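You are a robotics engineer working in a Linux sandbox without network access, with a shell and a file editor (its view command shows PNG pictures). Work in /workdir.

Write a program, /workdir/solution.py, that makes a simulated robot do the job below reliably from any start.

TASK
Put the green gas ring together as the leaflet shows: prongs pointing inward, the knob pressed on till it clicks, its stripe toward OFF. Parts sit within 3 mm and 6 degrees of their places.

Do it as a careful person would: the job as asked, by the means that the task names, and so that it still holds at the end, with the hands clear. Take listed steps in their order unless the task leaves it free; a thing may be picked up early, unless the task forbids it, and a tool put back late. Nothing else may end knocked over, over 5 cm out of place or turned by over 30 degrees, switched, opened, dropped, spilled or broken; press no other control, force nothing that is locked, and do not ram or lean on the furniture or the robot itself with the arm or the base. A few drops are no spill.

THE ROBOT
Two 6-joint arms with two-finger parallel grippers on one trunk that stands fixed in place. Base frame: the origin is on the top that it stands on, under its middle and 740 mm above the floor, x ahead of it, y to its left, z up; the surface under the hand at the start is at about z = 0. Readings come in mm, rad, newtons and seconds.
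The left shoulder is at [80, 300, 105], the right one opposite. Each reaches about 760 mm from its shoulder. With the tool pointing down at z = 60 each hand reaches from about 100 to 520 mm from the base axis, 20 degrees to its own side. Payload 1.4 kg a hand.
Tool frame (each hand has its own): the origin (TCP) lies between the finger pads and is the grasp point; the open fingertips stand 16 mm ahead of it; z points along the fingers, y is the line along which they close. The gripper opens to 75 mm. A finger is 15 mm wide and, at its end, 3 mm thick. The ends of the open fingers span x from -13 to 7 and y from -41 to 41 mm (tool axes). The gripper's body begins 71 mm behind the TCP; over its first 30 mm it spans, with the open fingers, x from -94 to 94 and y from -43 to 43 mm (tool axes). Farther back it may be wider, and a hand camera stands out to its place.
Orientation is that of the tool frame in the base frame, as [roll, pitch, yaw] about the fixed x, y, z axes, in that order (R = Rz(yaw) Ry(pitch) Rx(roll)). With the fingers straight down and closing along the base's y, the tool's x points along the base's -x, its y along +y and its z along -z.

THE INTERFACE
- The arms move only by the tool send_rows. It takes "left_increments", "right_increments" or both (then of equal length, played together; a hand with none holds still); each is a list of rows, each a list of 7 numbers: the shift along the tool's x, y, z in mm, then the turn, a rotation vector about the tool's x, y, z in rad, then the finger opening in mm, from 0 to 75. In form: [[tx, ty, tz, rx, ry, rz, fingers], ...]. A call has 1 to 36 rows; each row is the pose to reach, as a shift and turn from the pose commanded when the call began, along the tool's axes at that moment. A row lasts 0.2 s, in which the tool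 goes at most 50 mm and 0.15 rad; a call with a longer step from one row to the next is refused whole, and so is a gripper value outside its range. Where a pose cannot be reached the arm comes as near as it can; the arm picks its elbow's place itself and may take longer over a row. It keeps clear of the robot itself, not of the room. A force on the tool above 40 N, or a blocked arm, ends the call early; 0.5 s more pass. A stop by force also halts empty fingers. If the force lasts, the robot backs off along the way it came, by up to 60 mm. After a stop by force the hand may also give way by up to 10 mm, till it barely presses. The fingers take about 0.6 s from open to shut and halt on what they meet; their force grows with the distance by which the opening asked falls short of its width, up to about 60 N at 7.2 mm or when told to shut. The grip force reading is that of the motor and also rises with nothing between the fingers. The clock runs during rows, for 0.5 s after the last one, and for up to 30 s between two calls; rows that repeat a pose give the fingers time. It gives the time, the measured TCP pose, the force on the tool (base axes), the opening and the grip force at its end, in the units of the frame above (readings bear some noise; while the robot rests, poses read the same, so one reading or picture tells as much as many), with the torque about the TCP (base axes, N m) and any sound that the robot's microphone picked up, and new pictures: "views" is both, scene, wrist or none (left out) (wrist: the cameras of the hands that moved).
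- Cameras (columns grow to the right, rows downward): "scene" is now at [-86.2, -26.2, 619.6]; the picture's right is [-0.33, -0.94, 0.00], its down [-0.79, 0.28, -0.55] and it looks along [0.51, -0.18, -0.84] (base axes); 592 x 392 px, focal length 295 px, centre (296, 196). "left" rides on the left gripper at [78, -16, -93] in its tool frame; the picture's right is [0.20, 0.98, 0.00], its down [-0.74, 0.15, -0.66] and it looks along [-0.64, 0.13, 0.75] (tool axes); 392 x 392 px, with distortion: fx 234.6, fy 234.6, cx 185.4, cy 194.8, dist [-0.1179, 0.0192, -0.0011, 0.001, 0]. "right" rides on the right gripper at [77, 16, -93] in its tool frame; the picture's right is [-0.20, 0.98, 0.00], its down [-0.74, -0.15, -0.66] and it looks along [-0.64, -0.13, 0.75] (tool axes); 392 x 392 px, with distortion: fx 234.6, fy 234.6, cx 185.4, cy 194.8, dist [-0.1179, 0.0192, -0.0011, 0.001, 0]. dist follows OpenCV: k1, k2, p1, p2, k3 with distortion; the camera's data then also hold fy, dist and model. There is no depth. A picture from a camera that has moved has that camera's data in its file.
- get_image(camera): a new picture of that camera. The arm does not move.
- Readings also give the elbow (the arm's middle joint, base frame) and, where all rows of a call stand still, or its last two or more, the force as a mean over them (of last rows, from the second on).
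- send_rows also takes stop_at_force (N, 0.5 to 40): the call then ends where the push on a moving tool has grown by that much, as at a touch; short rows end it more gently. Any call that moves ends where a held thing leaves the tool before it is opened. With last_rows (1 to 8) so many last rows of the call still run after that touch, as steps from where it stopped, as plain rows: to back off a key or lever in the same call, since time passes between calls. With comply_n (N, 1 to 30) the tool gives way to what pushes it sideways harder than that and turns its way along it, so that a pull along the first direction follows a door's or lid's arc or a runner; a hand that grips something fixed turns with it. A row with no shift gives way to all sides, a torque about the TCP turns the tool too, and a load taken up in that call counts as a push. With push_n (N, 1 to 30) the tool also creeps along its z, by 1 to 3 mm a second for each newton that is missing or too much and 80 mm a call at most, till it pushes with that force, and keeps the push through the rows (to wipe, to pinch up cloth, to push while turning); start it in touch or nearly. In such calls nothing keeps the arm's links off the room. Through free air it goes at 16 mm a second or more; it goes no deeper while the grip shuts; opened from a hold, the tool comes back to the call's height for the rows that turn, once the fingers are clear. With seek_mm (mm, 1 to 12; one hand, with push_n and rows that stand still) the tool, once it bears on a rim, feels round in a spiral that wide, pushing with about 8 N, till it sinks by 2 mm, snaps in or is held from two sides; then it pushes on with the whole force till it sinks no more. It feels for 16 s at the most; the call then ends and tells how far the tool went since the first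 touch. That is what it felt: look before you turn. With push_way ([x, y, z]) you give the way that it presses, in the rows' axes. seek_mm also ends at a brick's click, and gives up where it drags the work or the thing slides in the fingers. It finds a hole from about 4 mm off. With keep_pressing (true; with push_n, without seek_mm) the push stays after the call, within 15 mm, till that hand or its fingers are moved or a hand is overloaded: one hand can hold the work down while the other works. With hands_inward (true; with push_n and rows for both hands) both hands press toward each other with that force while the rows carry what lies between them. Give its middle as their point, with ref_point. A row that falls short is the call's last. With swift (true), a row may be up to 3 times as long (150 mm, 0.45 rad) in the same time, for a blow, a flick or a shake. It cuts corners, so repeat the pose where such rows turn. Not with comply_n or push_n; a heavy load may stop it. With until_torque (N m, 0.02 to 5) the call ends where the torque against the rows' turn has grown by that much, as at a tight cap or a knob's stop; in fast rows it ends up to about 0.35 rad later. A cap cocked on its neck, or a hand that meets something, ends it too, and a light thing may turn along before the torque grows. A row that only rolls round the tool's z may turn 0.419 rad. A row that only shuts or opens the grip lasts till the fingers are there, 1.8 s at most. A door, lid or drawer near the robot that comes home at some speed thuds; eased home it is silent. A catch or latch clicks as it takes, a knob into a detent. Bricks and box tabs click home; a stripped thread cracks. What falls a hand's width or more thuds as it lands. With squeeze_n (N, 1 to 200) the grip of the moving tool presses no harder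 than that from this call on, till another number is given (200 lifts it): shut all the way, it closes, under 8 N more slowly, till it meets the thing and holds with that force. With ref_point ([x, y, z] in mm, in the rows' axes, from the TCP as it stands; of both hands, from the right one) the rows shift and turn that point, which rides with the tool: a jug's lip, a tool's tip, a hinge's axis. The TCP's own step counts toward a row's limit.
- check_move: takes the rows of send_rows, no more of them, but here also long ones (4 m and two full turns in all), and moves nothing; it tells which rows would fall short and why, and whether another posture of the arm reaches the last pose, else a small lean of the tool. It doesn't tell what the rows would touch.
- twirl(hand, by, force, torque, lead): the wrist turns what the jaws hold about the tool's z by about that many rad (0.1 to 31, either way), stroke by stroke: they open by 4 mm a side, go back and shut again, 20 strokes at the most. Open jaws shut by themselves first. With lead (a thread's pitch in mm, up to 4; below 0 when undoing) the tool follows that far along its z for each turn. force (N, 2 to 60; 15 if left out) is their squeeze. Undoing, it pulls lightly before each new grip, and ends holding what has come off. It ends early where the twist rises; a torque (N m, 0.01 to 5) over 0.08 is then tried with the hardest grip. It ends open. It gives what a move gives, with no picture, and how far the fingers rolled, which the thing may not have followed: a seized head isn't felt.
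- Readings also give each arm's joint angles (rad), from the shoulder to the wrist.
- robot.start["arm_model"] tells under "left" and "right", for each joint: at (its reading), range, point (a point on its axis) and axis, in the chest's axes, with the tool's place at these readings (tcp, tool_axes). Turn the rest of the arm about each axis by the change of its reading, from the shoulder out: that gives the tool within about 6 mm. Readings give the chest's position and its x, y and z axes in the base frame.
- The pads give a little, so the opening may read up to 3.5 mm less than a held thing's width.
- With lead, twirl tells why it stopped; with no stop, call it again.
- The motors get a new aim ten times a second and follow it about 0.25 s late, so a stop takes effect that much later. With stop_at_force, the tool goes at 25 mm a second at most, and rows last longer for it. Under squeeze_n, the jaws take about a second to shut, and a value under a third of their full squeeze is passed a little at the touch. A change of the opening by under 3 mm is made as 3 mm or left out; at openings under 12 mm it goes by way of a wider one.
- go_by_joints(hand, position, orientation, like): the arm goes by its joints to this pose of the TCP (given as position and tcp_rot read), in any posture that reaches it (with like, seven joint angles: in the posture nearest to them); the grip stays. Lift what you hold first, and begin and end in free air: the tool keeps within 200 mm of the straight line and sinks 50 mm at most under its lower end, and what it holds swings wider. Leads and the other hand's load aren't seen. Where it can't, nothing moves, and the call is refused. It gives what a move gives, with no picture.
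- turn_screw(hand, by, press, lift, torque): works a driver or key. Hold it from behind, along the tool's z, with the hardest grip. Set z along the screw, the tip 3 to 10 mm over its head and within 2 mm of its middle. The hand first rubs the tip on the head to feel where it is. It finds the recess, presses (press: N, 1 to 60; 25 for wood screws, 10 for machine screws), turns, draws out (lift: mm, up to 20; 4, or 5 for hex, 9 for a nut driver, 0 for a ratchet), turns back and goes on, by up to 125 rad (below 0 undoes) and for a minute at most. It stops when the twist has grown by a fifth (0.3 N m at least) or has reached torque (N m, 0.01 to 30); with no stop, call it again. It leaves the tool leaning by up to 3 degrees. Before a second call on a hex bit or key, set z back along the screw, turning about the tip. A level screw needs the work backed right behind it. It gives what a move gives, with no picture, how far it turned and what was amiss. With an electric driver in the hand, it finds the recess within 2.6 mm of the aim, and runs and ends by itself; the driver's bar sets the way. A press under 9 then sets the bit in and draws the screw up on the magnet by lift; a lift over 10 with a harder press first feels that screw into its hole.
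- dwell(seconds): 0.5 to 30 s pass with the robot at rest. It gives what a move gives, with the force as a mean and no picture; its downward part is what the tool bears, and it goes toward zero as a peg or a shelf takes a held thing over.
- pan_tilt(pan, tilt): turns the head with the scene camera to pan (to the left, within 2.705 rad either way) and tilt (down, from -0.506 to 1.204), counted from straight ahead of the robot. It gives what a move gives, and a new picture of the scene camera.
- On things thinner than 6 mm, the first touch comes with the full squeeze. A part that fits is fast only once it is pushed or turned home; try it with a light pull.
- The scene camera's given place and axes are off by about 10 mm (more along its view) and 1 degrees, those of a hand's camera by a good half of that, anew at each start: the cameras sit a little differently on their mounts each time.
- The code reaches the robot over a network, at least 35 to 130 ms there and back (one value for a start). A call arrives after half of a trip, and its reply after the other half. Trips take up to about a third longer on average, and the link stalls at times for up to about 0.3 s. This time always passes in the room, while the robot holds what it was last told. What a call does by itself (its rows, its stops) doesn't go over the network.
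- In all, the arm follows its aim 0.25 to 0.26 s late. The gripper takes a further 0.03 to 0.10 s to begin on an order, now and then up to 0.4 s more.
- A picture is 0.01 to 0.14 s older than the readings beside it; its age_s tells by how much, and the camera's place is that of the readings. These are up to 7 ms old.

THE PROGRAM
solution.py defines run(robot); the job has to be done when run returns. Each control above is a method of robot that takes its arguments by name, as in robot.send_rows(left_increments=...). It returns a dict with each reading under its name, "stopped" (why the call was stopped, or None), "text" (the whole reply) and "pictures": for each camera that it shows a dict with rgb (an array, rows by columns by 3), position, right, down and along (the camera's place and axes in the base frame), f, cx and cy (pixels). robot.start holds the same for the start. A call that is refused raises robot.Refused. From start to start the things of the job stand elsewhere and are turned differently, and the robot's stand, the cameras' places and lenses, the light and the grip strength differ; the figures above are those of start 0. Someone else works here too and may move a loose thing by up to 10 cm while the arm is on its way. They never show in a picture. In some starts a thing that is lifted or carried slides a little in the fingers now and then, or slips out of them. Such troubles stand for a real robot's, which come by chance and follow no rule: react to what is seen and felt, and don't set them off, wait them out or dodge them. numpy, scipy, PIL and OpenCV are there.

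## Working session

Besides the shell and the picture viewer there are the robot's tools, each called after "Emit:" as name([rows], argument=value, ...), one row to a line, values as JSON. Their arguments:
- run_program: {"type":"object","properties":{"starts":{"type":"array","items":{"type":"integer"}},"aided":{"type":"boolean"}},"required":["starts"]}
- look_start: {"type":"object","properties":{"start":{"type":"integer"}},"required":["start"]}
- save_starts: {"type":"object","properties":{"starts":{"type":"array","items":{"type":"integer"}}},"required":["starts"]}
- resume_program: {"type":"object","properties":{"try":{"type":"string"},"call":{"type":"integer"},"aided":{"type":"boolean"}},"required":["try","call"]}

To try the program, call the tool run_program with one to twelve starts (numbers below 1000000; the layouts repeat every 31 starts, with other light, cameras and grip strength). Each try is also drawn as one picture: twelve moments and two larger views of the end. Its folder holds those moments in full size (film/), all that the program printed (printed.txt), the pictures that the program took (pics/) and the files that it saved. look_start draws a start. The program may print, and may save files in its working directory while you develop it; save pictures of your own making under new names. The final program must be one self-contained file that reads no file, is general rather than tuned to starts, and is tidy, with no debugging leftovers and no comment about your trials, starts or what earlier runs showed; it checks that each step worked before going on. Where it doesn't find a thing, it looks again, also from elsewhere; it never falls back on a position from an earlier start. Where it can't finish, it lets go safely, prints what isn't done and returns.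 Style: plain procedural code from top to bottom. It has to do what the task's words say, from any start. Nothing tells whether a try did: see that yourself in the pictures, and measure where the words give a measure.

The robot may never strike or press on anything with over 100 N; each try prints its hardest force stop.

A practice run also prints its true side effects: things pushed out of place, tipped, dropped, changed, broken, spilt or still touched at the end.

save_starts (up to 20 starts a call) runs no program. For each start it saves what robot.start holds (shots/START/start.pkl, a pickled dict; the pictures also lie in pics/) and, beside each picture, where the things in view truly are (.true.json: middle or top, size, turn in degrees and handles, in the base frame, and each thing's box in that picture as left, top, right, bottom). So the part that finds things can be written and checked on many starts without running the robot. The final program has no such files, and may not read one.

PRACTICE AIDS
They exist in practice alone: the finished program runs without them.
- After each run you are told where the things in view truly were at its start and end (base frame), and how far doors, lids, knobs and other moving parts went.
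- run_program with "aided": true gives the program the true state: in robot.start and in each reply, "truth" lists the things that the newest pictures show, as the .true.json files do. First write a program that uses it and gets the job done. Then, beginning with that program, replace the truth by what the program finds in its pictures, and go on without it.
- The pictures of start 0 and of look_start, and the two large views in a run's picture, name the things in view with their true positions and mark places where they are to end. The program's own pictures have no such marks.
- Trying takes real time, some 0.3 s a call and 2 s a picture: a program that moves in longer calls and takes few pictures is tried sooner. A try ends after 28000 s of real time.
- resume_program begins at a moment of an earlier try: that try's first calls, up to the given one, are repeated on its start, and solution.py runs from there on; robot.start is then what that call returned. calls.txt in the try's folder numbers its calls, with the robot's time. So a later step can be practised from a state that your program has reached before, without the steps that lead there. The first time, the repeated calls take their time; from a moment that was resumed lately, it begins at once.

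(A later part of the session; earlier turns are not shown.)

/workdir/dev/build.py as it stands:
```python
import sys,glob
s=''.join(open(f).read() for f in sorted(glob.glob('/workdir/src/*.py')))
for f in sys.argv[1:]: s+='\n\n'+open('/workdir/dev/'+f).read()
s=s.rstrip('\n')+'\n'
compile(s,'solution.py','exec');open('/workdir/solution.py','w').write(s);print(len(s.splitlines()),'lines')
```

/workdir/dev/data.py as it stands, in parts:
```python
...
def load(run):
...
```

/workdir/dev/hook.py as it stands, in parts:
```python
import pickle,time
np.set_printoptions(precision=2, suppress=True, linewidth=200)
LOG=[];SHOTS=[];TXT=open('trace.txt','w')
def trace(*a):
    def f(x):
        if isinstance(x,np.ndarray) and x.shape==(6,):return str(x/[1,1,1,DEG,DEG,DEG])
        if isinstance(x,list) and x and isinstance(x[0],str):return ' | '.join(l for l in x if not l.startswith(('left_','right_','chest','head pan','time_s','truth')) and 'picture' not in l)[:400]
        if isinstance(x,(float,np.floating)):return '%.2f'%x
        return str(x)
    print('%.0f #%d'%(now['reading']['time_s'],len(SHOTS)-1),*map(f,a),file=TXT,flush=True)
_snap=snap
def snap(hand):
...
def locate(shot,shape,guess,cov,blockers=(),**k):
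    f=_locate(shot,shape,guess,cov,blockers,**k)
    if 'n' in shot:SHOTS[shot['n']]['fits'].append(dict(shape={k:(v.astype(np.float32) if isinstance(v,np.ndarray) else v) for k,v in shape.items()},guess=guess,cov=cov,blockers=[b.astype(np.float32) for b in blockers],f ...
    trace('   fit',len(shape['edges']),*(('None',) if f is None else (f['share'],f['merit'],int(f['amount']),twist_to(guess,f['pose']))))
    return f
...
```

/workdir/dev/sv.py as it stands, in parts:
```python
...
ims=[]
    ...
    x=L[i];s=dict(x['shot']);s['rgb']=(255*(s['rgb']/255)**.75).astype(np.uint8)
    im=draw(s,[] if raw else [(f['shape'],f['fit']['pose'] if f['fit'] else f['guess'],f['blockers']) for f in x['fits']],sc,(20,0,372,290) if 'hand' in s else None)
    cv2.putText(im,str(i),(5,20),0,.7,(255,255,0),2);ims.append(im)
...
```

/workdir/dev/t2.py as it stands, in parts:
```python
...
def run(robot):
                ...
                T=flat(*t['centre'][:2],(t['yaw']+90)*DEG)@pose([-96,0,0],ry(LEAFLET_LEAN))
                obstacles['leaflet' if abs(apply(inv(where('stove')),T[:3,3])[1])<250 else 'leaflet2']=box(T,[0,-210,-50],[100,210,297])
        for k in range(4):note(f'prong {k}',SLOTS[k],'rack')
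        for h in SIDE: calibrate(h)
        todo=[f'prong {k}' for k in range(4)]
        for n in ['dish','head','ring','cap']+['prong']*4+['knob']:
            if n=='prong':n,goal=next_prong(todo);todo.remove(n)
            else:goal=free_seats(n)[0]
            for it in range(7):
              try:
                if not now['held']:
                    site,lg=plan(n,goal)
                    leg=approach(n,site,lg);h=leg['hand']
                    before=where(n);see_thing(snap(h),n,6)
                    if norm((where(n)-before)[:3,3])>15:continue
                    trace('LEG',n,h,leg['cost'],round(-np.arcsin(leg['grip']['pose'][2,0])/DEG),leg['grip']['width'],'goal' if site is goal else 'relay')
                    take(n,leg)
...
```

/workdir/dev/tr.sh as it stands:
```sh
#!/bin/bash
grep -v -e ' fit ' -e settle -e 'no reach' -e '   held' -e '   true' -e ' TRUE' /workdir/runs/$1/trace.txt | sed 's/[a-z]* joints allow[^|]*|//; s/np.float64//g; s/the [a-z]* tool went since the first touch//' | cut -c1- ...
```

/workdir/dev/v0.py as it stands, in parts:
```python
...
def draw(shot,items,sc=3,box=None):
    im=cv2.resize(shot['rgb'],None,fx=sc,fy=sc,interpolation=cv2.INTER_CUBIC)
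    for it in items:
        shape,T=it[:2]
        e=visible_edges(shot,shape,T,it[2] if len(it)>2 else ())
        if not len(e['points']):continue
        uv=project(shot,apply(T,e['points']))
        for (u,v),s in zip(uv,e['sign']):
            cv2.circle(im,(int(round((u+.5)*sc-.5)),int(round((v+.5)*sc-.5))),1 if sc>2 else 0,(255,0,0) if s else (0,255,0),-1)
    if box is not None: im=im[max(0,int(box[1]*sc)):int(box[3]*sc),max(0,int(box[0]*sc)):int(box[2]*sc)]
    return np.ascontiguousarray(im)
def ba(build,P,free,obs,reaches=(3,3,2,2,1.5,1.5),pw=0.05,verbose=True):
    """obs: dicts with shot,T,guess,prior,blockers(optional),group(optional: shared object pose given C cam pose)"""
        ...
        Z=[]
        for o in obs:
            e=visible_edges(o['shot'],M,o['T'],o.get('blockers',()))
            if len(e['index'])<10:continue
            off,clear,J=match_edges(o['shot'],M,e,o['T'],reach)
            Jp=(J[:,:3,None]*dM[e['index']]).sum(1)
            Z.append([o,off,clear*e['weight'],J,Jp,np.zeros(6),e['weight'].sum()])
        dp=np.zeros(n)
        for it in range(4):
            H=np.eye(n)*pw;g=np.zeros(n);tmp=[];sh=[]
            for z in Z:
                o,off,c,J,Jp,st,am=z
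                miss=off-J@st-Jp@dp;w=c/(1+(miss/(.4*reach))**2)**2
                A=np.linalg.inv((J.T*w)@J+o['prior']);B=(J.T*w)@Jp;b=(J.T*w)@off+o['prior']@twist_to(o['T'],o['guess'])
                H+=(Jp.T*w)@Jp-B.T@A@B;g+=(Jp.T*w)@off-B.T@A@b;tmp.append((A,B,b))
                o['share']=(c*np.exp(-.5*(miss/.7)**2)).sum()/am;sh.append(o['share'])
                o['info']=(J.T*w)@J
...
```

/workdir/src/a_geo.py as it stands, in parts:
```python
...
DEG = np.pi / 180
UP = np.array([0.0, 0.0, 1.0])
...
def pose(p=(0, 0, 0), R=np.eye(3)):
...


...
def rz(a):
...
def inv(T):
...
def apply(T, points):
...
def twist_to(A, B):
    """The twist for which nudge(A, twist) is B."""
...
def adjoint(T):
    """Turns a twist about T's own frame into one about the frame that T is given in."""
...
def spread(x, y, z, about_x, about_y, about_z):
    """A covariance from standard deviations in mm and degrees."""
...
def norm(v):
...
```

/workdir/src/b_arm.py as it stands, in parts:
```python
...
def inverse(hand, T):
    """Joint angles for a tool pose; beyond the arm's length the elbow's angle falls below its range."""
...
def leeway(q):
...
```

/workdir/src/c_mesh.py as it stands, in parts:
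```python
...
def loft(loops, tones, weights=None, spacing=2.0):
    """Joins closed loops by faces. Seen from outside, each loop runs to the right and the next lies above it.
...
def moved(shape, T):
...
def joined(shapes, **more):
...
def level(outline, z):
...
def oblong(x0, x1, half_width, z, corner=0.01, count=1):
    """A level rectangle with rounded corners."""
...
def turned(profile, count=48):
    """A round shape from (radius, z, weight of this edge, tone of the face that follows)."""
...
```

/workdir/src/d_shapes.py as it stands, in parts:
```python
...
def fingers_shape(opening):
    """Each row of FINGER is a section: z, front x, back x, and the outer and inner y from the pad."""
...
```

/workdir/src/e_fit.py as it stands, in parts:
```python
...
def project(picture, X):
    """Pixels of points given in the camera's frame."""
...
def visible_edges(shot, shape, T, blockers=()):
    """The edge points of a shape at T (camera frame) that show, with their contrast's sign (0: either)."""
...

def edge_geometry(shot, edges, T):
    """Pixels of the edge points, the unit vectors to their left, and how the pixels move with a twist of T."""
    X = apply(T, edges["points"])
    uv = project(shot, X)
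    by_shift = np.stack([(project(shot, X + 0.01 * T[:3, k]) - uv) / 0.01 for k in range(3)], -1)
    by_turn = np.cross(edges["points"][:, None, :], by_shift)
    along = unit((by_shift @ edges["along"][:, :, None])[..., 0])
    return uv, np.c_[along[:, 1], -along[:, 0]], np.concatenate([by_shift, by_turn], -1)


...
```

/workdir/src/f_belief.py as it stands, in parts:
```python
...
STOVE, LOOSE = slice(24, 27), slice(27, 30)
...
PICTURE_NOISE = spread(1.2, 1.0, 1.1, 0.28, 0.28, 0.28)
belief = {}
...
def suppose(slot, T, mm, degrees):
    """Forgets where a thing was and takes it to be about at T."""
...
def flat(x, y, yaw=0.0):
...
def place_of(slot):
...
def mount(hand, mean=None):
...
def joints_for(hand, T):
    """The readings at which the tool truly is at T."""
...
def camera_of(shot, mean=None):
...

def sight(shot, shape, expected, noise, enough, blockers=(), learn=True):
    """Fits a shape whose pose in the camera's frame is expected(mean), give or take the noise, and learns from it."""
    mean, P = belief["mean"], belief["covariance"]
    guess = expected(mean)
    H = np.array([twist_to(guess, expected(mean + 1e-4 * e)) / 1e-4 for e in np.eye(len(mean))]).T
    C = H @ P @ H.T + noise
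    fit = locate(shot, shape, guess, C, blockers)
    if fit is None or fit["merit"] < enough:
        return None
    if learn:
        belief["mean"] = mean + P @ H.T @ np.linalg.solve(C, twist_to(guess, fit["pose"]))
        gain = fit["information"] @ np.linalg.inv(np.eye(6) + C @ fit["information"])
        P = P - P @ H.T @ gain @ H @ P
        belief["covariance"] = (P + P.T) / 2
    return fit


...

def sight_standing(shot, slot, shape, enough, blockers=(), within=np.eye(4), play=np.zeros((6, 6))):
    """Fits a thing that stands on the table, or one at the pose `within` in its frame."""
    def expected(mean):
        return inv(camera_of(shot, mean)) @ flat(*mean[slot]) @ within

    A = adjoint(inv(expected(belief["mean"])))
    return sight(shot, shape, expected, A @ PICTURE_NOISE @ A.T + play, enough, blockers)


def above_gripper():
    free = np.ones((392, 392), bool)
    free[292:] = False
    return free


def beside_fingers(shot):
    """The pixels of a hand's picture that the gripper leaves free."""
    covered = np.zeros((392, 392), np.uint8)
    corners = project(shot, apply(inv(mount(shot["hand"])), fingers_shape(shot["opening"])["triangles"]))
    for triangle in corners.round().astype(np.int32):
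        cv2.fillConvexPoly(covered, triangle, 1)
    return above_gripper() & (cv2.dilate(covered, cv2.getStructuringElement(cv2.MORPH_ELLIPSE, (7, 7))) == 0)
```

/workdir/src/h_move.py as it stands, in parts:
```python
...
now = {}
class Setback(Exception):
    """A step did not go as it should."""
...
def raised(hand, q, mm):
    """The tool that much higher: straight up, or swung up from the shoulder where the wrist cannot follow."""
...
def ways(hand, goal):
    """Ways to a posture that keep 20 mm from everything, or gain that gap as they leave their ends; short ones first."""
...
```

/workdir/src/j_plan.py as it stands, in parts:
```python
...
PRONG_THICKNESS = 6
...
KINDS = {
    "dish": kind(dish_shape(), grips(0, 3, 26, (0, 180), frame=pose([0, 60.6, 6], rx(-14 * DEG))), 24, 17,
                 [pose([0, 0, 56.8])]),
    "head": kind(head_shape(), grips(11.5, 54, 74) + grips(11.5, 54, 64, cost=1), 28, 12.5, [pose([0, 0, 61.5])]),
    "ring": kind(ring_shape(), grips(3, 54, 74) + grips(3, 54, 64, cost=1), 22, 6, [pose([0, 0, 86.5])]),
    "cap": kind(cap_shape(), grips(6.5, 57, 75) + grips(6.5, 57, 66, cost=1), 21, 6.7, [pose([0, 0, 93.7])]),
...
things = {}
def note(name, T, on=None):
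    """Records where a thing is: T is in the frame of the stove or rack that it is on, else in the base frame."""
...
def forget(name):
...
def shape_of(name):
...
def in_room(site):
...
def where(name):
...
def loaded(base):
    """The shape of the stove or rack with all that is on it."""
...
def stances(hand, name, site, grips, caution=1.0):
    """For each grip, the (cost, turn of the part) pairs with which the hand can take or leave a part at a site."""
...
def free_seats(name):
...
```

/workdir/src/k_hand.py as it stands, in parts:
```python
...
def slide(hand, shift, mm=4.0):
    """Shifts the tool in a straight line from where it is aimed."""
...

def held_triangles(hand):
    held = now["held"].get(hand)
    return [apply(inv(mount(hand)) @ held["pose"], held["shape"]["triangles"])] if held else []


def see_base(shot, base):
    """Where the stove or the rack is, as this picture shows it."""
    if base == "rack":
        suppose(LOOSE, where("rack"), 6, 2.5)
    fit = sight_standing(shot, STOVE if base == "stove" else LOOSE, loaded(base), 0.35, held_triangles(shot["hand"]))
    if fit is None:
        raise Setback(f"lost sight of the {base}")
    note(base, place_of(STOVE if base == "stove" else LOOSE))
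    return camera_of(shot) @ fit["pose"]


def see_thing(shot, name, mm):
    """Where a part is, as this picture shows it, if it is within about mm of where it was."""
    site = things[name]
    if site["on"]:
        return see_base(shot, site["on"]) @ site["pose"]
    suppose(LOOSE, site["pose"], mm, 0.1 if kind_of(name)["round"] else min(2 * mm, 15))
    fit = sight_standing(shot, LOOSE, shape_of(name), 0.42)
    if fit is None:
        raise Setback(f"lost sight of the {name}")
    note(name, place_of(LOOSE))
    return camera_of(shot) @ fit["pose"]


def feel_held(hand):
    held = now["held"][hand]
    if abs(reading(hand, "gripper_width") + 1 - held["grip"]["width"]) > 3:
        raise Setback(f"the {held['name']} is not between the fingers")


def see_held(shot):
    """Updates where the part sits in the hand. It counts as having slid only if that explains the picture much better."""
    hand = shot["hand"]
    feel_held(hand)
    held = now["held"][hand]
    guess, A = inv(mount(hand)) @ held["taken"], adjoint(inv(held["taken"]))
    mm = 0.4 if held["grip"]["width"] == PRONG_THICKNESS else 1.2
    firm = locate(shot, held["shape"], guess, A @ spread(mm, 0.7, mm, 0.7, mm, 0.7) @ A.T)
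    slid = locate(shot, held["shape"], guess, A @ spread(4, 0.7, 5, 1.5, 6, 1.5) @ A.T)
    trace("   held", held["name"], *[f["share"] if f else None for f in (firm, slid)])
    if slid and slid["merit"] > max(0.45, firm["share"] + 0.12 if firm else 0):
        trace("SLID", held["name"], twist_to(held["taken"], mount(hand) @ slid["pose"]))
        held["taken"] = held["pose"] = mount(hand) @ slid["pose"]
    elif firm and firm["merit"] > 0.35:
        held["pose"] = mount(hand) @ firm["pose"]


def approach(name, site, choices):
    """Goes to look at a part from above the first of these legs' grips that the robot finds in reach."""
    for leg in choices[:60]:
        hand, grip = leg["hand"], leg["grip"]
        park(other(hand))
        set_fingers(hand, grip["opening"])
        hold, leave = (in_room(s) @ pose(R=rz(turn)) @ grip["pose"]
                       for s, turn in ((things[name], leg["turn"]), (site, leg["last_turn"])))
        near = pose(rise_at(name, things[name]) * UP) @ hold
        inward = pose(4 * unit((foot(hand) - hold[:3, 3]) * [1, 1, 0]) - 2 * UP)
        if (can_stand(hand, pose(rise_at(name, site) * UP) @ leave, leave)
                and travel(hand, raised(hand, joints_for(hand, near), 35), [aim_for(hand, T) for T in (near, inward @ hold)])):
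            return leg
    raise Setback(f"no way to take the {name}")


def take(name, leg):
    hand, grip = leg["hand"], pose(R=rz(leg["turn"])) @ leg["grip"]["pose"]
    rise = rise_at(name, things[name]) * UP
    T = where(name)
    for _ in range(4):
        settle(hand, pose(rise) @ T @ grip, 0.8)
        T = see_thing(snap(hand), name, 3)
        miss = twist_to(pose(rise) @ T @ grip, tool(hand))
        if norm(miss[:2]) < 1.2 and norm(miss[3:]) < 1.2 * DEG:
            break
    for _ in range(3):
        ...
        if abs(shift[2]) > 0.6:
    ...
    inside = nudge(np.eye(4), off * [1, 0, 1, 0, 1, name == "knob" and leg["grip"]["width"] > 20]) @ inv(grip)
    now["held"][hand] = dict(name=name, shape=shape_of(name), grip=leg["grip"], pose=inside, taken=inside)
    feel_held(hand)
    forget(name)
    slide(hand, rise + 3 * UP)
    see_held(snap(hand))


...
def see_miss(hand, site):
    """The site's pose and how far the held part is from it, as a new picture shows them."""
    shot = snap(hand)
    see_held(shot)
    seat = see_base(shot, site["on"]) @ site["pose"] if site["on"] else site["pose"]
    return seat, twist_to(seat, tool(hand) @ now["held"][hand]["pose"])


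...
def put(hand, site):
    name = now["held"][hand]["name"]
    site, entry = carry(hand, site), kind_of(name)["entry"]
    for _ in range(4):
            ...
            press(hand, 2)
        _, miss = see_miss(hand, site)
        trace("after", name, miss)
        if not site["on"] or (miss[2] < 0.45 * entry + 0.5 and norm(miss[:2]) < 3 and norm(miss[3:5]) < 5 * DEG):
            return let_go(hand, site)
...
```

```bash
cd /workdir/dev; export OMP_NUM_THREADS=1 OPENBLAS_NUM_THREADS=1; grep -e '#6[0-8] ' -e '#24 ' -e '#13 ' ../runs/016_start19/trace.txt | grep -e fit -e true| cut -c1-120; python3 sv.py 016_start19 13 24 60 64 65 68
```

```text
83 #13    true [  1.  -56.9  23.7] [-3.5 -0.5 -1.6] 0 5.00
83 #13    fit 3712 0.33 0.27 327 [-1.77 -0.31  4.73  1.02  2.71  0.39]
83 #13    fit 3712 0.53 0.50 322 [-2.81 -2.91  4.7   3.14  1.96  0.41]
83 #13    fit 4160 0.66 0.66 168 [ 0.92  0.38 -1.   -0.09 -0.03 -0.08]
185 #24    true [ 4.3  1.4 11.3] [-2.7 -0.8  0.5] 1 52.80
185 #24    fit 2880 0.79 0.79 203 [ 0.87 -0.32  0.12 -0.34 -0.74 -0.01]
185 #24    fit 2880 0.79 0.79 203 [ 1.16 -0.38  0.25 -0.38 -0.92 -0.06]
185 #24    fit 7872 0.34 0.33 604 [-0.2  -0.04 -1.88 -0.29  0.09  0.04]
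448 #60    true [-3.4 -3.  33.5] [-2.9  1.  -0.8] 1 61.40
448 #60    fit 351 0.71 0.70 147 [-0.72  2.21  0.14  2.1   0.41  0.34]
448 #60    fit 351 0.73 0.73 149 [-0.9   1.93 -1.26  2.63  0.54  0.53]
459 #61    true [-7.   2.  31.8] [-5.3  1.8  0.2] 6 61.40
459 #61    fit 351 0.71 0.70 144 [-1.04 -0.9   0.2  -0.68  0.72  0.24]
459 #61    fit 351 0.71 0.71 144 [-1.19 -0.84  0.52 -0.76  0.98  0.16]
459 #61    fit 13872 0.63 0.61 817 [ 1.95 -1.45 -0.34 -0.03  0.12  0.08]
463 #62    true [-5.6  2.3 32.5] [-3.5 -0.6 -0.2] 0 61.40
463 #62    fit 351 0.67 0.67 144 [-0.9  -0.62  0.28 -0.49  0.56  0.09]
463 #62    fit 351 0.68 0.68 144 [-1.11 -0.51  0.74 -0.62  0.85 -0.08]
463 #62    fit 13872 0.60 0.59 829 [ 0.69 -0.16 -0.21  0.09  0.25  0.18]
480 #63    true [-5.9  2.5 32.8] [-3.9 -0.5 -0.7] 0 61.40
480 #63    fit 351 0.68 0.68 147 [-0.55  2.02  0.24  1.82  0.18  0.06]
480 #63    fit 351 0.69 0.69 148 [-0.71  1.63 -1.27  2.32  0.32  0.32]
480 #63    fit 13872 0.57 0.55 810 [ 0.99 -0.39  0.21  0.13  0.24  0.14]
484 #64    true [-6.2  2.9 32.9] [-5.1  0.5 -0.8] 3 61.40
484 #64    fit 351 0.66 0.66 144 [-0.89 -0.63  0.32 -0.5   0.53  0.12]
484 #64    fit 351 0.66 0.66 144 [-1.05 -0.51  0.81 -0.62  0.77 -0.03]
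484 #64    fit 13872 0.57 0.56 834 [ 0.75 -0.19 -0.17  0.14  0.23  0.13]
488 #65    true [-6.1  2.6 33.1] [-4.  -0.4 -1. ] 1 61.40
488 #65    fit 351 0.69 0.69 146 [-0.66  1.17  0.22  1.1   0.28  0.08]
488 #65    fit 351 0.70 0.70 148 [-0.79  0.99 -0.65  1.42  0.41  0.21]
488 #65    fit 13872 0.57 0.56 804 [0.79 0.15 0.1  0.22 0.2  0.28]
497 #66    true [-6.1  3.3 32.4] [-5.1 -0.2 -0.3] 2 61.40
497 #66    fit 351 0.65 0.65 144 [-0.83 -0.61  0.3  -0.49  0.47  0.08]
497 #66    fit 351 0.65 0.65 144 [-0.97 -0.49  0.81 -0.62  0.68 -0.07]
497 #66    fit 13872 0.57 0.56 831 [ 0.72 -0.09  0.09  0.11  0.19  0.06]
501 #67    true [-6.9  3.2 32.9] [-5.  -0.2 -1. ] 1 61.40
501 #67    fit 351 0.70 0.70 146 [-0.61  1.04  0.22  1.    0.25  0.03]
501 #67    fit 351 0.70 0.70 147 [-0.74  0.86 -0.53  1.26  0.39  0.15]
501 #67    fit 13872 0.58 0.57 803 [0.56 0.14 0.11 0.18 0.19 0.12]
525 #68    true [-7.3  3.5 32.3] [-6.1  0.6 -0.6] 2 61.10
525 #68    fit 351 0.62 0.61 148 [ 0.46  1.51 -0.44  1.5  -0.64 -0.23]
525 #68    fit 351 0.65 0.65 150 [ 0.47  0.68 -3.37  2.28 -0.67  0.24]
525 #68    fit 13872 0.55 0.54 803 [0.14 0.15 0.42 0.16 0.33 0.04]
```

View /workdir/v/a.png

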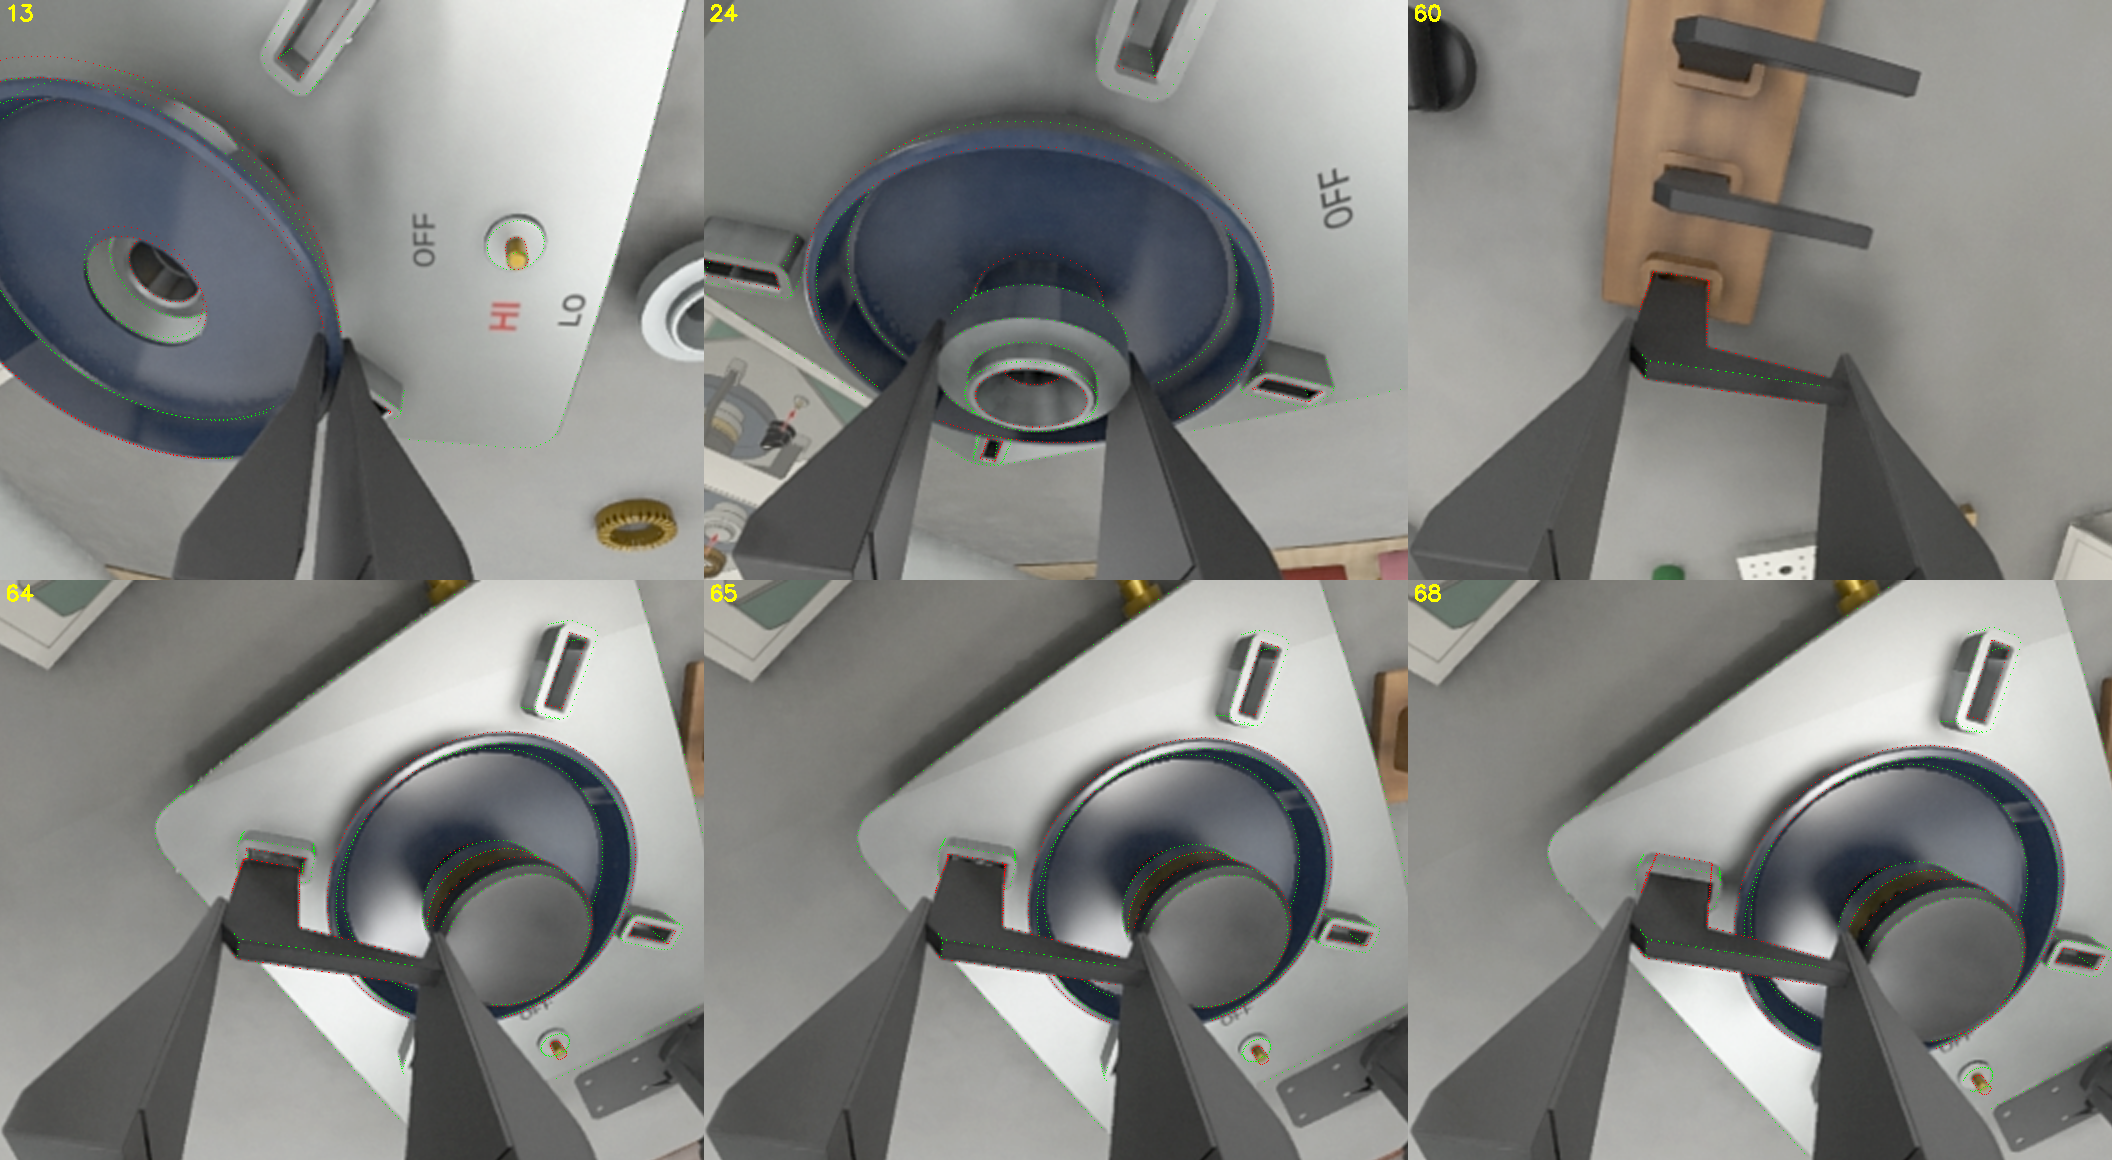

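```bash
cd /workdir/dev; export OMP_NUM_THREADS=1 OPENBLAS_NUM_THREADS=1; cat > st3.py <<'E'
from v0 import *
def build(P):
    T=P['plate'];S=P['sock']
    plate = loft([oblong(P['x0'], P['x1'], P['hw'], z, 14.8, 5) for z in (8, T)] + [level(np.zeros((24, 2)), T)],[0, 0], [0, 0.5, 0], 4)
    socket = loft([oblong(-P['ox'], P['ox'], P['oy'], 57, 2.5, 2), oblong(-P['ox'], P['ox'], P['oy'], S, 2.5, 2),
                   oblong(-P['ix'], P['ix'], P['iy'], S, 0.3, 2), oblong(-P['ix'], P['ix'], P['iy'], 57, 0.3, 2)],[0, 0, -1], [0, 0.3, 1, 0])
    boss = turned([(8.3, 57, 0, 0), (8.3, P['boss'], 0.5, 0), (0, P['boss'], 0, 0)], 24)
    spindle = turned([(2.93, P['boss'], 1, -1), (2.93, P['spin'], 1, -1), (0, P['spin'], 0, 0)], 16)
    return joined([plate, moved(joined([boss, spindle]), pose([P['sx'], 0, 0]))]+ [moved(socket, pose(R=rz(a*DEG))@pose([P['r'],0,0])) for a in (45,-45,135,-135)]
      +[moved(KINDS[n]['shape'],pose([0,0,P[n]])) for n in ('dish','head','ring','cap')], mix=(0.1, 0.3, 0.6))
P=dict(plate=57.4,sock=70.7,x0=-143.1,x1=103,hw=103,ox=15.2,oy=7,ix=11.7,iy=3.43,boss=60.4,spin=68.9,sx=-112.4,r=88.3,dish=56.8,head=61.5,ring=86.5,cap=93.7)
for run in ('013_start13','016_start19'):
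    L=pickle.load(open(f'/workdir/runs/{run}/log.pkl','rb'))['shots'];obs=[]
    for x in L:
        for f in x['fits']:
            if len(f['shape']['edges'])>13000 and f['fit'] and f['fit']['share']>.4:
                obs.append(dict(shot=x['shot'],T=f['fit']['pose'],guess=f['fit']['pose'],prior=np.linalg.inv(f['cov'])*.1,blockers=f['blockers']))
    obs=obs[::max(1,len(obs)//16)];print(run,len(obs))
    ba(build,P,[k for k in P if k not in ('head','hw','sock')],obs,reaches=(2,2,1.5,1.5),verbose=False)
    print(np.mean([o['share'] for o in obs]))
E
python3 st3.py
```

```text
013_start13 15
plate=57.45(0.14), x0=-142.98(0.12), x1=101.65(0.13), ox=15.04(0.11), oy=7.33(0.09), ix=11.86(0.09), iy=3.45(0.05), boss=60.04(0.22), spin=68.07(0.24), sx=-112.50(0.11), r=88.35(0.08), dish=57.72(0.09), ring=86.83(0.16), cap=93.81(0.12)
0.5859778024125218
016_start19 17
plate=54.79(0.13), x0=-142.83(0.27), x1=102.14(0.06), ox=15.16(0.08), oy=7.15(0.06), ix=12.02(0.06), iy=3.90(0.03), boss=57.43(1.19), spin=65.45(1.10), sx=-112.77(1.20), r=87.15(0.06), dish=56.04(0.10), ring=86.38(0.19), cap=93.03(0.10)
0.6481286835106853
```

```bash
cd /workdir; python3 - <<'E'
p='src/k_hand.py';s=open(p).read()
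a=s.index('def held_triangles');b=s.index('def see_thing')
s=s[:a]+'''def see_base(shot, base):
    """Where the stove or the rack is, as this picture shows it."""
    slot, held = STOVE if base == "stove" else LOOSE, now["held"].get(shot["hand"])
    if base == "rack":
        suppose(LOOSE, where("rack"), 6, 2.5)
    if held:
        shot = dict(shot, free=shot["free"] & ~covered(shot, held["shape"], inv(mount(shot["hand"])) @ held["pose"]))
    fit = sight_standing(shot, slot, loaded(base), 0.27)
    if fit is None:
        raise Setback(f"lost sight of the {base}")
    note(base, place_of(slot))
    return camera_of(shot) @ fit["pose"]


'''+s[b:]
a=s.index('def see_held');b=s.index('def approach')
s=s[:a]+'''def see_held(shot, base=None):
    """Updates where the part sits in the hand, and gives the pose of the stove or rack under it.

    The part counts as having slid only if that explains the picture much better.
    """
    hand = shot["hand"]
    feel_held(hand)
    held, T, blockers = now["held"][hand], np.eye(4), []
    guess = inv(mount(hand)) @ held["pose"]
    if base:
        T = see_base(shot, base)
        behind, shape = inv(camera_of(shot)) @ T, loaded(base)
        shot = dict(shot, free=shot["free"] & ~lined(shot, shape, behind, [apply(guess, held["shape"]["triangles"])]))
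        blockers = [apply(behind, shape["triangles"])]
    doubt, wide = held["doubt"] + in_fingers(held, 0.15, 0.15), held["doubt"] + in_fingers(held, 4, 6)
    fit, slid = (locate(shot, held["shape"], guess, covariance, blockers) for covariance in (doubt, wide))
    trace("   held", held["name"], *[f["share"] if f else None for f in (fit, slid)])
    if slid and slid["merit"] > max(0.45, fit["share"] + 0.12 if fit else 0):
        trace("SLID", held["name"], twist_to(guess, slid["pose"]))
        fit, doubt = slid, wide
    if fit and fit["merit"] > 0.35:
        held.update(pose=mount(hand) @ fit["pose"], doubt=np.linalg.inv(np.linalg.inv(doubt) + 0.5 * fit["information"]))
    return T


def in_fingers(held, mm, degrees):
    """The covariance of a held part's pose, which the pads leave free mainly within their plane."""
    A = adjoint(inv(held["pose"]))
    across, twist = min(mm, 0.6), min(degrees, 2.5 if held["name"] == "dish" else 1.0)
    return A @ spread(mm, across, mm, twist, degrees, twist) @ A.T


'''+s[b:]
s=s.replace('''    now["held"][hand] = dict(name=name, shape=shape_of(name), grip=leg["grip"], pose=inside, taken=inside)
    feel_held(hand)
    forget(name)
    slide(hand, rise + 3 * UP)
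    see_held(snap(hand))''','''    held = now["held"][hand] = dict(name=name, shape=shape_of(name), grip=leg["grip"], pose=inside)
    held["doubt"] = in_fingers(held, *((0.5, 0.4) if leg["grip"]["width"] == PRONG_THICKNESS else (1.2, 1.5)))
    feel_held(hand)
    base = things[name]["on"]
    forget(name)
    slide(hand, rise + 3 * UP)
    see_held(snap(hand), base)''')
s=s.replace('''    shot = snap(hand)
    see_held(shot)
    seat = see_base(shot, site["on"]) @ site["pose"] if site["on"] else site["pose"]
''','''    seat = see_held(snap(hand), site["on"]) @ site["pose"]
''')
s=s.replace('''        _, miss = see_miss(hand, site)
        trace("after"''','''        held["doubt"] = held["doubt"] + in_fingers(held, 0.5, 0.7)
        _, miss = see_miss(hand, site)
        trace("after"''')
s=s.replace('''    name = now["held"][hand]["name"]
    site, entry''','''    held = now["held"][hand]
    name = held["name"]
    site, entry''')
s=s.replace("norm(miss[:2]) < 3 and norm(miss[3:5]) < 5 * DEG","norm(miss[:2]) < 5 and norm(miss[3:5]) < 5 * DEG")
open(p,'w').write(s)

p='src/f_belief.py';s=open(p).read()
a=s.index('def beside_fingers')
s=s[:a]+'''def beside_fingers(shot):
    """The pixels of a hand's picture that the gripper leaves free."""
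    return above_gripper() & ~covered(shot, fingers_shape(shot["opening"]), inv(mount(shot["hand"])))


'''
s=s.replace('def sight(shot, shape, expected, noise, enough, blockers=(), learn=True):','def sight(shot, shape, expected, noise, enough):')
s=s.replace('fit = locate(shot, shape, guess, C, blockers)','fit = locate(shot, shape, guess, C)')
s=s.replace('''    if learn:
        belief["mean"] = mean + P @ H.T @ np.linalg.solve(C, twist_to(guess, fit["pose"]))
        gain = fit["information"] @ np.linalg.inv(np.eye(6) + C @ fit["information"])
        P = P - P @ H.T @ gain @ H @ P
        belief["covariance"] = (P + P.T) / 2
''','''    belief["mean"] = mean + P @ H.T @ np.linalg.solve(C, twist_to(guess, fit["pose"]))
    gain = fit["information"] @ np.linalg.inv(np.eye(6) + C @ fit["information"])
    P = P - P @ H.T @ gain @ H @ P
    belief["covariance"] = (P + P.T) / 2
''')
a=s.index('def sight_standing');b=s.index('def above_gripper')
s=s[:a]+'''def sight_standing(shot, slot, shape, enough):
    """Fits a thing that stands on the table."""
    def expected(mean):
        return inv(camera_of(shot, mean)) @ flat(*mean[slot])

    A = adjoint(inv(expected(belief["mean"])))
    return sight(shot, shape, expected, A @ PICTURE_NOISE @ A.T, enough)


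'''+s[b:]
open(p,'w').write(s)

p='src/e_fit.py';s=open(p).read()
s=s.replace('''def edge_geometry''','''def widened(mask, pixels):
    return cv2.dilate(mask, cv2.getStructuringElement(cv2.MORPH_ELLIPSE, (2 * pixels + 1,) * 2)) > 0


def covered(shot, shape, T, pixels=3):
    """The pixels on and next to a shape at T (camera frame)."""
    mask = np.zeros(shot["rgb"].shape[:2], np.uint8)
    X = apply(T, shape["triangles"])
    for triangle in project(shot, X[(X[..., 2] > 10).all(1)]).round().astype(np.int32):
        cv2.fillConvexPoly(mask, triangle, 1)
    return widened(mask, pixels)


def lined(shot, shape, T, blockers):
    """The pixels next to a shape's edges."""
    mask = np.zeros(shot["rgb"].shape[:2], np.uint8)
    u, v = project(shot, apply(T, visible_edges(shot, shape, T, blockers)["points"])).round().astype(int).T
    mask[v, u] = 1
    return widened(mask, 3)


def edge_geometry''')
open(p,'w').write(s)

p='dev/hook.py';s=open(p).read()
s=s.replace("    print('%.0f #%d'","    if a[0]=='SETBACK':LOG.append(copy.deepcopy(dict(why=str(a[1]),things=things,obstacles=obstacles,belief=belief,now={k:v for k,v in now.items() if k!='robot'})))\n    print('%.0f #%d'").replace('import pickle,time','import pickle,time,copy')
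s=s.replace("append(dict(shape={k:(v.astype(np.float32) if isinstance(v,np.ndarray) else v) for k,v in shape.items()},guess=guess,cov=cov,blockers=[b.astype(np.float32) for b in blockers],","append(dict(shape=SHAPES.setdefault((len(shape['edges']),float(shape['edges'][:,:3].sum())),shape),free=np.packbits(shot['free']),guess=guess,cov=cov,blockers=[b.astype(np.float32) for b in blockers],")
s=s.replace("LOG=[];","SHAPES={};LOG=[];")
open(p,'w').write(s)
p='dev/sv.py';s=open(p).read()
s=s.replace("    im=draw(s,[] if raw else [(f['shape'],f['fit']['pose'] if f['fit'] else f['guess'],f['blockers']) for f in x['fits']]","    im=draw(s,[] if raw else [(f['shape'],f['fit']['pose'] if f['fit'] else f['guess'],f['blockers'],f.get('free')) for f in x['fits']]")
open(p,'w').write(s)
p='dev/v0.py';s=open(p).read()
s=s.replace("        e=visible_edges(shot,shape,T,it[2] if len(it)>2 else ())","        if len(it)>3 and it[3] is not None:shot=dict(shot,free=np.unpackbits(it[3])[:shot['free'].size].reshape(shot['free'].shape)>0)\n        e=visible_edges(shot,shape,T,it[2] if len(it)>2 else ())")
s+='''
def state(run,k=0):
    S=pickle.load(open(f'/workdir/runs/{run}/log.pkl','rb'))['log'][k]
    for n in ('things','obstacles','belief','now'):globals()[n].clear();globals()[n].update(S[n])
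    print(S['why'])
'''
open(p,'w').write(s)
p='dev/t2.py';s=open(p).read()
s=s.replace("for it in range(7):","for it in range(4):")
open(p,'w').write(s)
E
python3 dev/build.py hook.py t2.py
```

```text
1342 lines
```

Emit:
run_program(starts=[13,19], aided=true)

```text
start 13: the program ran to its end; ended at 417 s after 213 calls; force stops 0; side effects: gr finger3 is still touched; picture: runs/017_start13/film.png
truly, at the start (base frame, mm): gas ring body middle [337.0, 111.0, 37.0], turned -84.0 degrees; enamel drip dish middle [382.0, 331.0, 10.0], turned -106.0 degrees; burner head middle [242.0, 337.0, 16.0], turned 88.0 degrees; brass flame ring middle [125.0, 427.0, 7.0], turned 58.0 degrees; burner cap middle [121.0, -52.0, 8.0], turned 27.0 degrees; iron pot prong middle [351.0, -60.0, 44.0], turned -163.0 degrees; iron pot prong middle [362.0, -98.0, 44.0], turned -163.0 degrees; iron pot prong middle [374.0, -137.0, 44.0], turned -163.0 degrees; iron pot prong middle [385.0, -175.0, 44.0], turned -163.0 degrees; gas ring knob middle [227.0, -225.0, 14.0], turned -107.0 degrees; wooden plunger middle [370.0, -385.0, 29.0], turned -90.0 degrees; drain plate middle [275.0, -385.0, 6.0], turned -90.0 degrees; support rack middle [349.0, -123.0, 12.0], turned -73.0 degrees; rubber buffer middle [197.0, -355.0, 8.0], turned 90.0 degrees; leaflet middle [616.0, 85.0, 133.0], turned -90.0 degrees; press bar middle [380.0, -585.0, 7.0], turned -90.0 degrees
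truly, at the end (base frame, mm): gas ring body middle [337.0, 111.0, 37.0], turned -84.0 degrees; enamel drip dish middle [345.0, 111.0, 66.0], turned -155.0 degrees; burner head middle [345.0, 111.0, 77.0], turned 27.0 degrees; brass flame ring middle [345.0, 111.0, 93.0], turned 85.0 degrees; burner cap middle [345.0, 110.0, 102.0], turned 84.0 degrees; iron pot prong middle [351.0, -60.0, 44.0], turned -163.0 degrees; iron pot prong middle [362.0, -98.0, 44.0], turned -163.0 degrees; iron pot prong middle [374.0, -137.0, 44.0], turned -163.0 degrees; iron pot prong middle [385.0, -175.0, 68.0], turned -163.0 degrees; gas ring knob middle [227.0, -225.0, 14.0], turned -107.0 degrees; support rack middle [349.0, -123.0, 12.0], turned -73.0 degrees; wooden plunger middle [370.0, -385.0, 29.0], turned -90.0 degrees; drain plate middle [275.0, -385.0, 6.0], turned -90.0 degrees; rubber buffer middle [197.0, -355.0, 8.0], turned 90.0 degrees; tomato cup middle [175.0, 765.0, 21.0], turned -76.0 degrees; rubber buffer middle [197.0, -420.0, 8.0], turned 90.0 degrees
no way to carry the prong 3
no way to carry the prong 3
no way to carry the prong 3
no way to carry the prong 3
FAIL gave up prong 3

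start 19: the program ran to its end; ended at 906 s after 425 calls; force stops 0; side effects: none; picture: runs/017_start19/film.png
truly, at the start (base frame, mm): gas ring body middle [312.0, 405.0, 37.0], turned -90.0 degrees; enamel drip dish middle [308.0, 676.0, 10.0], turned 151.0 degrees; burner head middle [122.0, 451.0, 16.0], turned 139.0 degrees; brass flame ring middle [83.0, 656.0, 7.0], turned 61.0 degrees; burner cap middle [395.0, 46.0, 8.0], turned 86.0 degrees; iron pot prong middle [320.0, 245.0, 44.0], turned 158.0 degrees; iron pot prong middle [305.0, 208.0, 44.0], turned 158.0 degrees; iron pot prong middle [290.0, 171.0, 44.0], turned 158.0 degrees; iron pot prong middle [275.0, 134.0, 44.0], turned 158.0 degrees; gas ring knob middle [180.0, 242.0, 14.0], turned 165.0 degrees; press bar middle [380.0, -285.0, 7.0], turned -90.0 degrees; leaflet middle [569.0, -285.0, 133.0], turned -90.0 degrees; tofu press base middle [255.0, -285.0, 67.0], turned -90.0 degrees; support rack middle [279.0, 197.0, 12.0], turned -112.0 degrees; long side board middle [335.0, -452.0, 40.0], turned -180.0 degrees; leaflet middle [606.0, 307.0, 133.0], turned -88.0 degrees
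truly, at the end (base frame, mm): gas ring body middle [312.0, 405.0, 37.0], turned -90.0 degrees; enamel drip dish middle [321.0, 405.0, 66.0], turned 103.0 degrees; burner head middle [320.0, 405.0, 77.0], turned 159.0 degrees; brass flame ring middle [321.0, 405.0, 93.0], turned 5.0 degrees; burner cap middle [321.0, 405.0, 102.0], turned 150.0 degrees; iron pot prong middle [273.0, 357.0, 90.0], turned -135.0 degrees; iron pot prong middle [272.0, 454.0, 90.0], turned 136.0 degrees; iron pot prong middle [369.0, 357.0, 90.0], turned -46.0 degrees; iron pot prong middle [368.0, 454.0, 90.0], turned 43.0 degrees; gas ring knob middle [208.0, 405.0, 73.0], turned -91.0 degrees; long side board middle [335.0, -494.0, 40.0], turned -180.0 degrees; long side board middle [335.0, -452.0, 40.0], turned -180.0 degrees; long board rack middle [335.0, -473.0, 10.0], turned -90.0 degrees; tofu press base middle [255.0, -285.0, 67.0], turned -90.0 degrees; press bar middle [380.0, -285.0, 7.0], turned -90.0 degrees; support rack middle [277.0, 198.0, 12.0], turned -111.0 degrees
lost sight of the dish
the prong 2 does not go into its place
```

```bash
cd /workdir; dev/tr.sh 017_start19 | grep -v -e align -e grip | cut -c1-230 | tail -52; cd dev;  export OMP_NUM_THREADS=1 OPENBLAS_NUM_THREADS=1; python3 - <<'E'
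import v0
from v0 import *
state('017_start13')
h='right';held=now['held'][h];name=held['name'];grip=dict(held['grip'],pose=inv(held['pose']))
for site in free_seats(name):
    st=stances(h,name,site,[grip],0)[0];print(st)
    if not st:continue
    hold=in_room(site)@grip['pose'];near=pose(30*UP)@hold;goal=raised(h,joints_for(h,near),25)
    print(goal,leeway(goal),len(list(ways(h,goal))))
print(inverse(h,now['aim'][h]))
E
```

```text
50 #7 SETBACK lost sight of the dish
65 #8 LEG dish left 6.72 8 3 goal
126 #15 press  : [0.2, 0.1, -0.5]
126 #16 after dish [-0.97  0.12  3.05  0.57  1.24  0.06]
138 #17 LEG head left 7.71 16 54 goal
194 #23 press  : [0.1, -0.1, 0.1]
195 #24 after head [-0.26  0.12  1.03  0.59  0.54 -0.77]
207 #25 LEG ring left 6.21 8 54 goal
259 #32 press  : [0.1, 0.5, 0.1]
259 #33 after ring [ 0.69 -0.5   0.58 -0.97 -0.04  0.09]
272 #34 LEG cap left 6.22 8 57 goal
334 #40 press  : [0.2, 0.4, 0.0]
334 #41 after cap [-0.71 -0.1  -0.9   0.66  0.41  0.22]
348 #42 LEG prong 3 left 11.91 -10 62 goal
375 #46 SLID prong 3 [-0.58 -2.87  0.59 -2.77  0.61 -0.19]
415 #48 press  : [0.0, 0.6, -0.3]
416 #49 after prong 3 [ 0.6   3.18 -1.62  3.23 -0.3  -1.94]
433 #50 LEG prong 2 left 11.62 8 62 goal
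508 #57 press  : [0.2, 0.6, -1.0]
509 #58 after prong 2 [-3.27 -3.95 13.92 -3.14  2.91 -0.93]
550 #61 press  : [0.2, 0.2, -0.4]
551 #62 after prong 2 [-1.51 -0.94 13.99 -1.64  1.33 -0.67]
637 #69 press  : [0.0, 0.3, -0.4]
638 #70 after prong 2 [-1.46 -2.1  14.15 -1.58  1.7  -0.02]
666 #72 press  : [0.1, 0.3, -0.5]
667 #73 after prong 2 [-1.9  -1.9  14.47 -1.65  1.59 -0.17]
669 #73 SETBACK the prong 2 does not go into its place
698 #77 press  : [0.1, 0.3, -0.1]
699 #78 after prong 2 [ 0.3   1.16  0.74  0.08  0.03 -0.56]
710 #79 LEG prong 1 left 7.00 8 6 goal
767 #85 press  : [-0.2, 0.5, 0.0]
768 #86 after prong 1 [-0.02  0.23  0.15  0.04 -0.24  0.81]
778 #87 LEG prong 0 left 6.50 8 6 goal
831 #93 press  : [0.4, -0.3, 0.0]
832 #94 after prong 0 [ 0.07  0.   -0.15  0.57  0.09 -0.64]
846 #95 LEG knob left 7.45 0 10.60 goal
891 #103 SOUND send_rows  : [0.7, -0.5, -7.8] | heard: snap | stopped in row 3 (left hand): it sank and bears again, or is held from two sides; the commanded pose is now the measured one sto
896 #103 press  : [0.7, -0.5, -7.8] | heard: snap | stopped in row 3 (left hand): it sank and bears again, or is held from two sides; the commanded pose is now the measured one
896 #103 STOP stopped in row 3 (left hand): it sank and bears again, or is held from two sides; the commanded pose is now the measured one  : [0.7, -0.5, -7.8] | heard: snap | stopped in row
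896 #104 after knob [ 1.17  0.34 -1.57  0.85 -0.35  0.96]
904 #104 END gas ring body [-8.  0. 37.] 0 0
904 #104 END enamel drip dish [ 1.  0. 66.] -167 0
904 #104 END burner head [ 0.  0. 77.] -111 0
904 #104 END brass flame ring [ 1.  0. 93.] 95 0
904 #104 END burner cap [  1.   0. 102.] -120 0
904 #104 END iron pot prong [-47. -48.  90.] -45 0
904 #104 END iron pot prong [-48.  49.  90.] -134 0
904 #104 END iron pot prong [ 49. -48.  90.] 44 0
904 #104 END iron pot prong [48. 49. 90.] 133 0
904 #104 END gas ring knob [-112.    0.   73.] -1 0
904 #104 END support rack [ -43. -207.   12.] -21 0
no way to carry the prong 3
[]
[]
[]
[]
[0.43 0.35 1.49 1.4  1.93 1.69]
```

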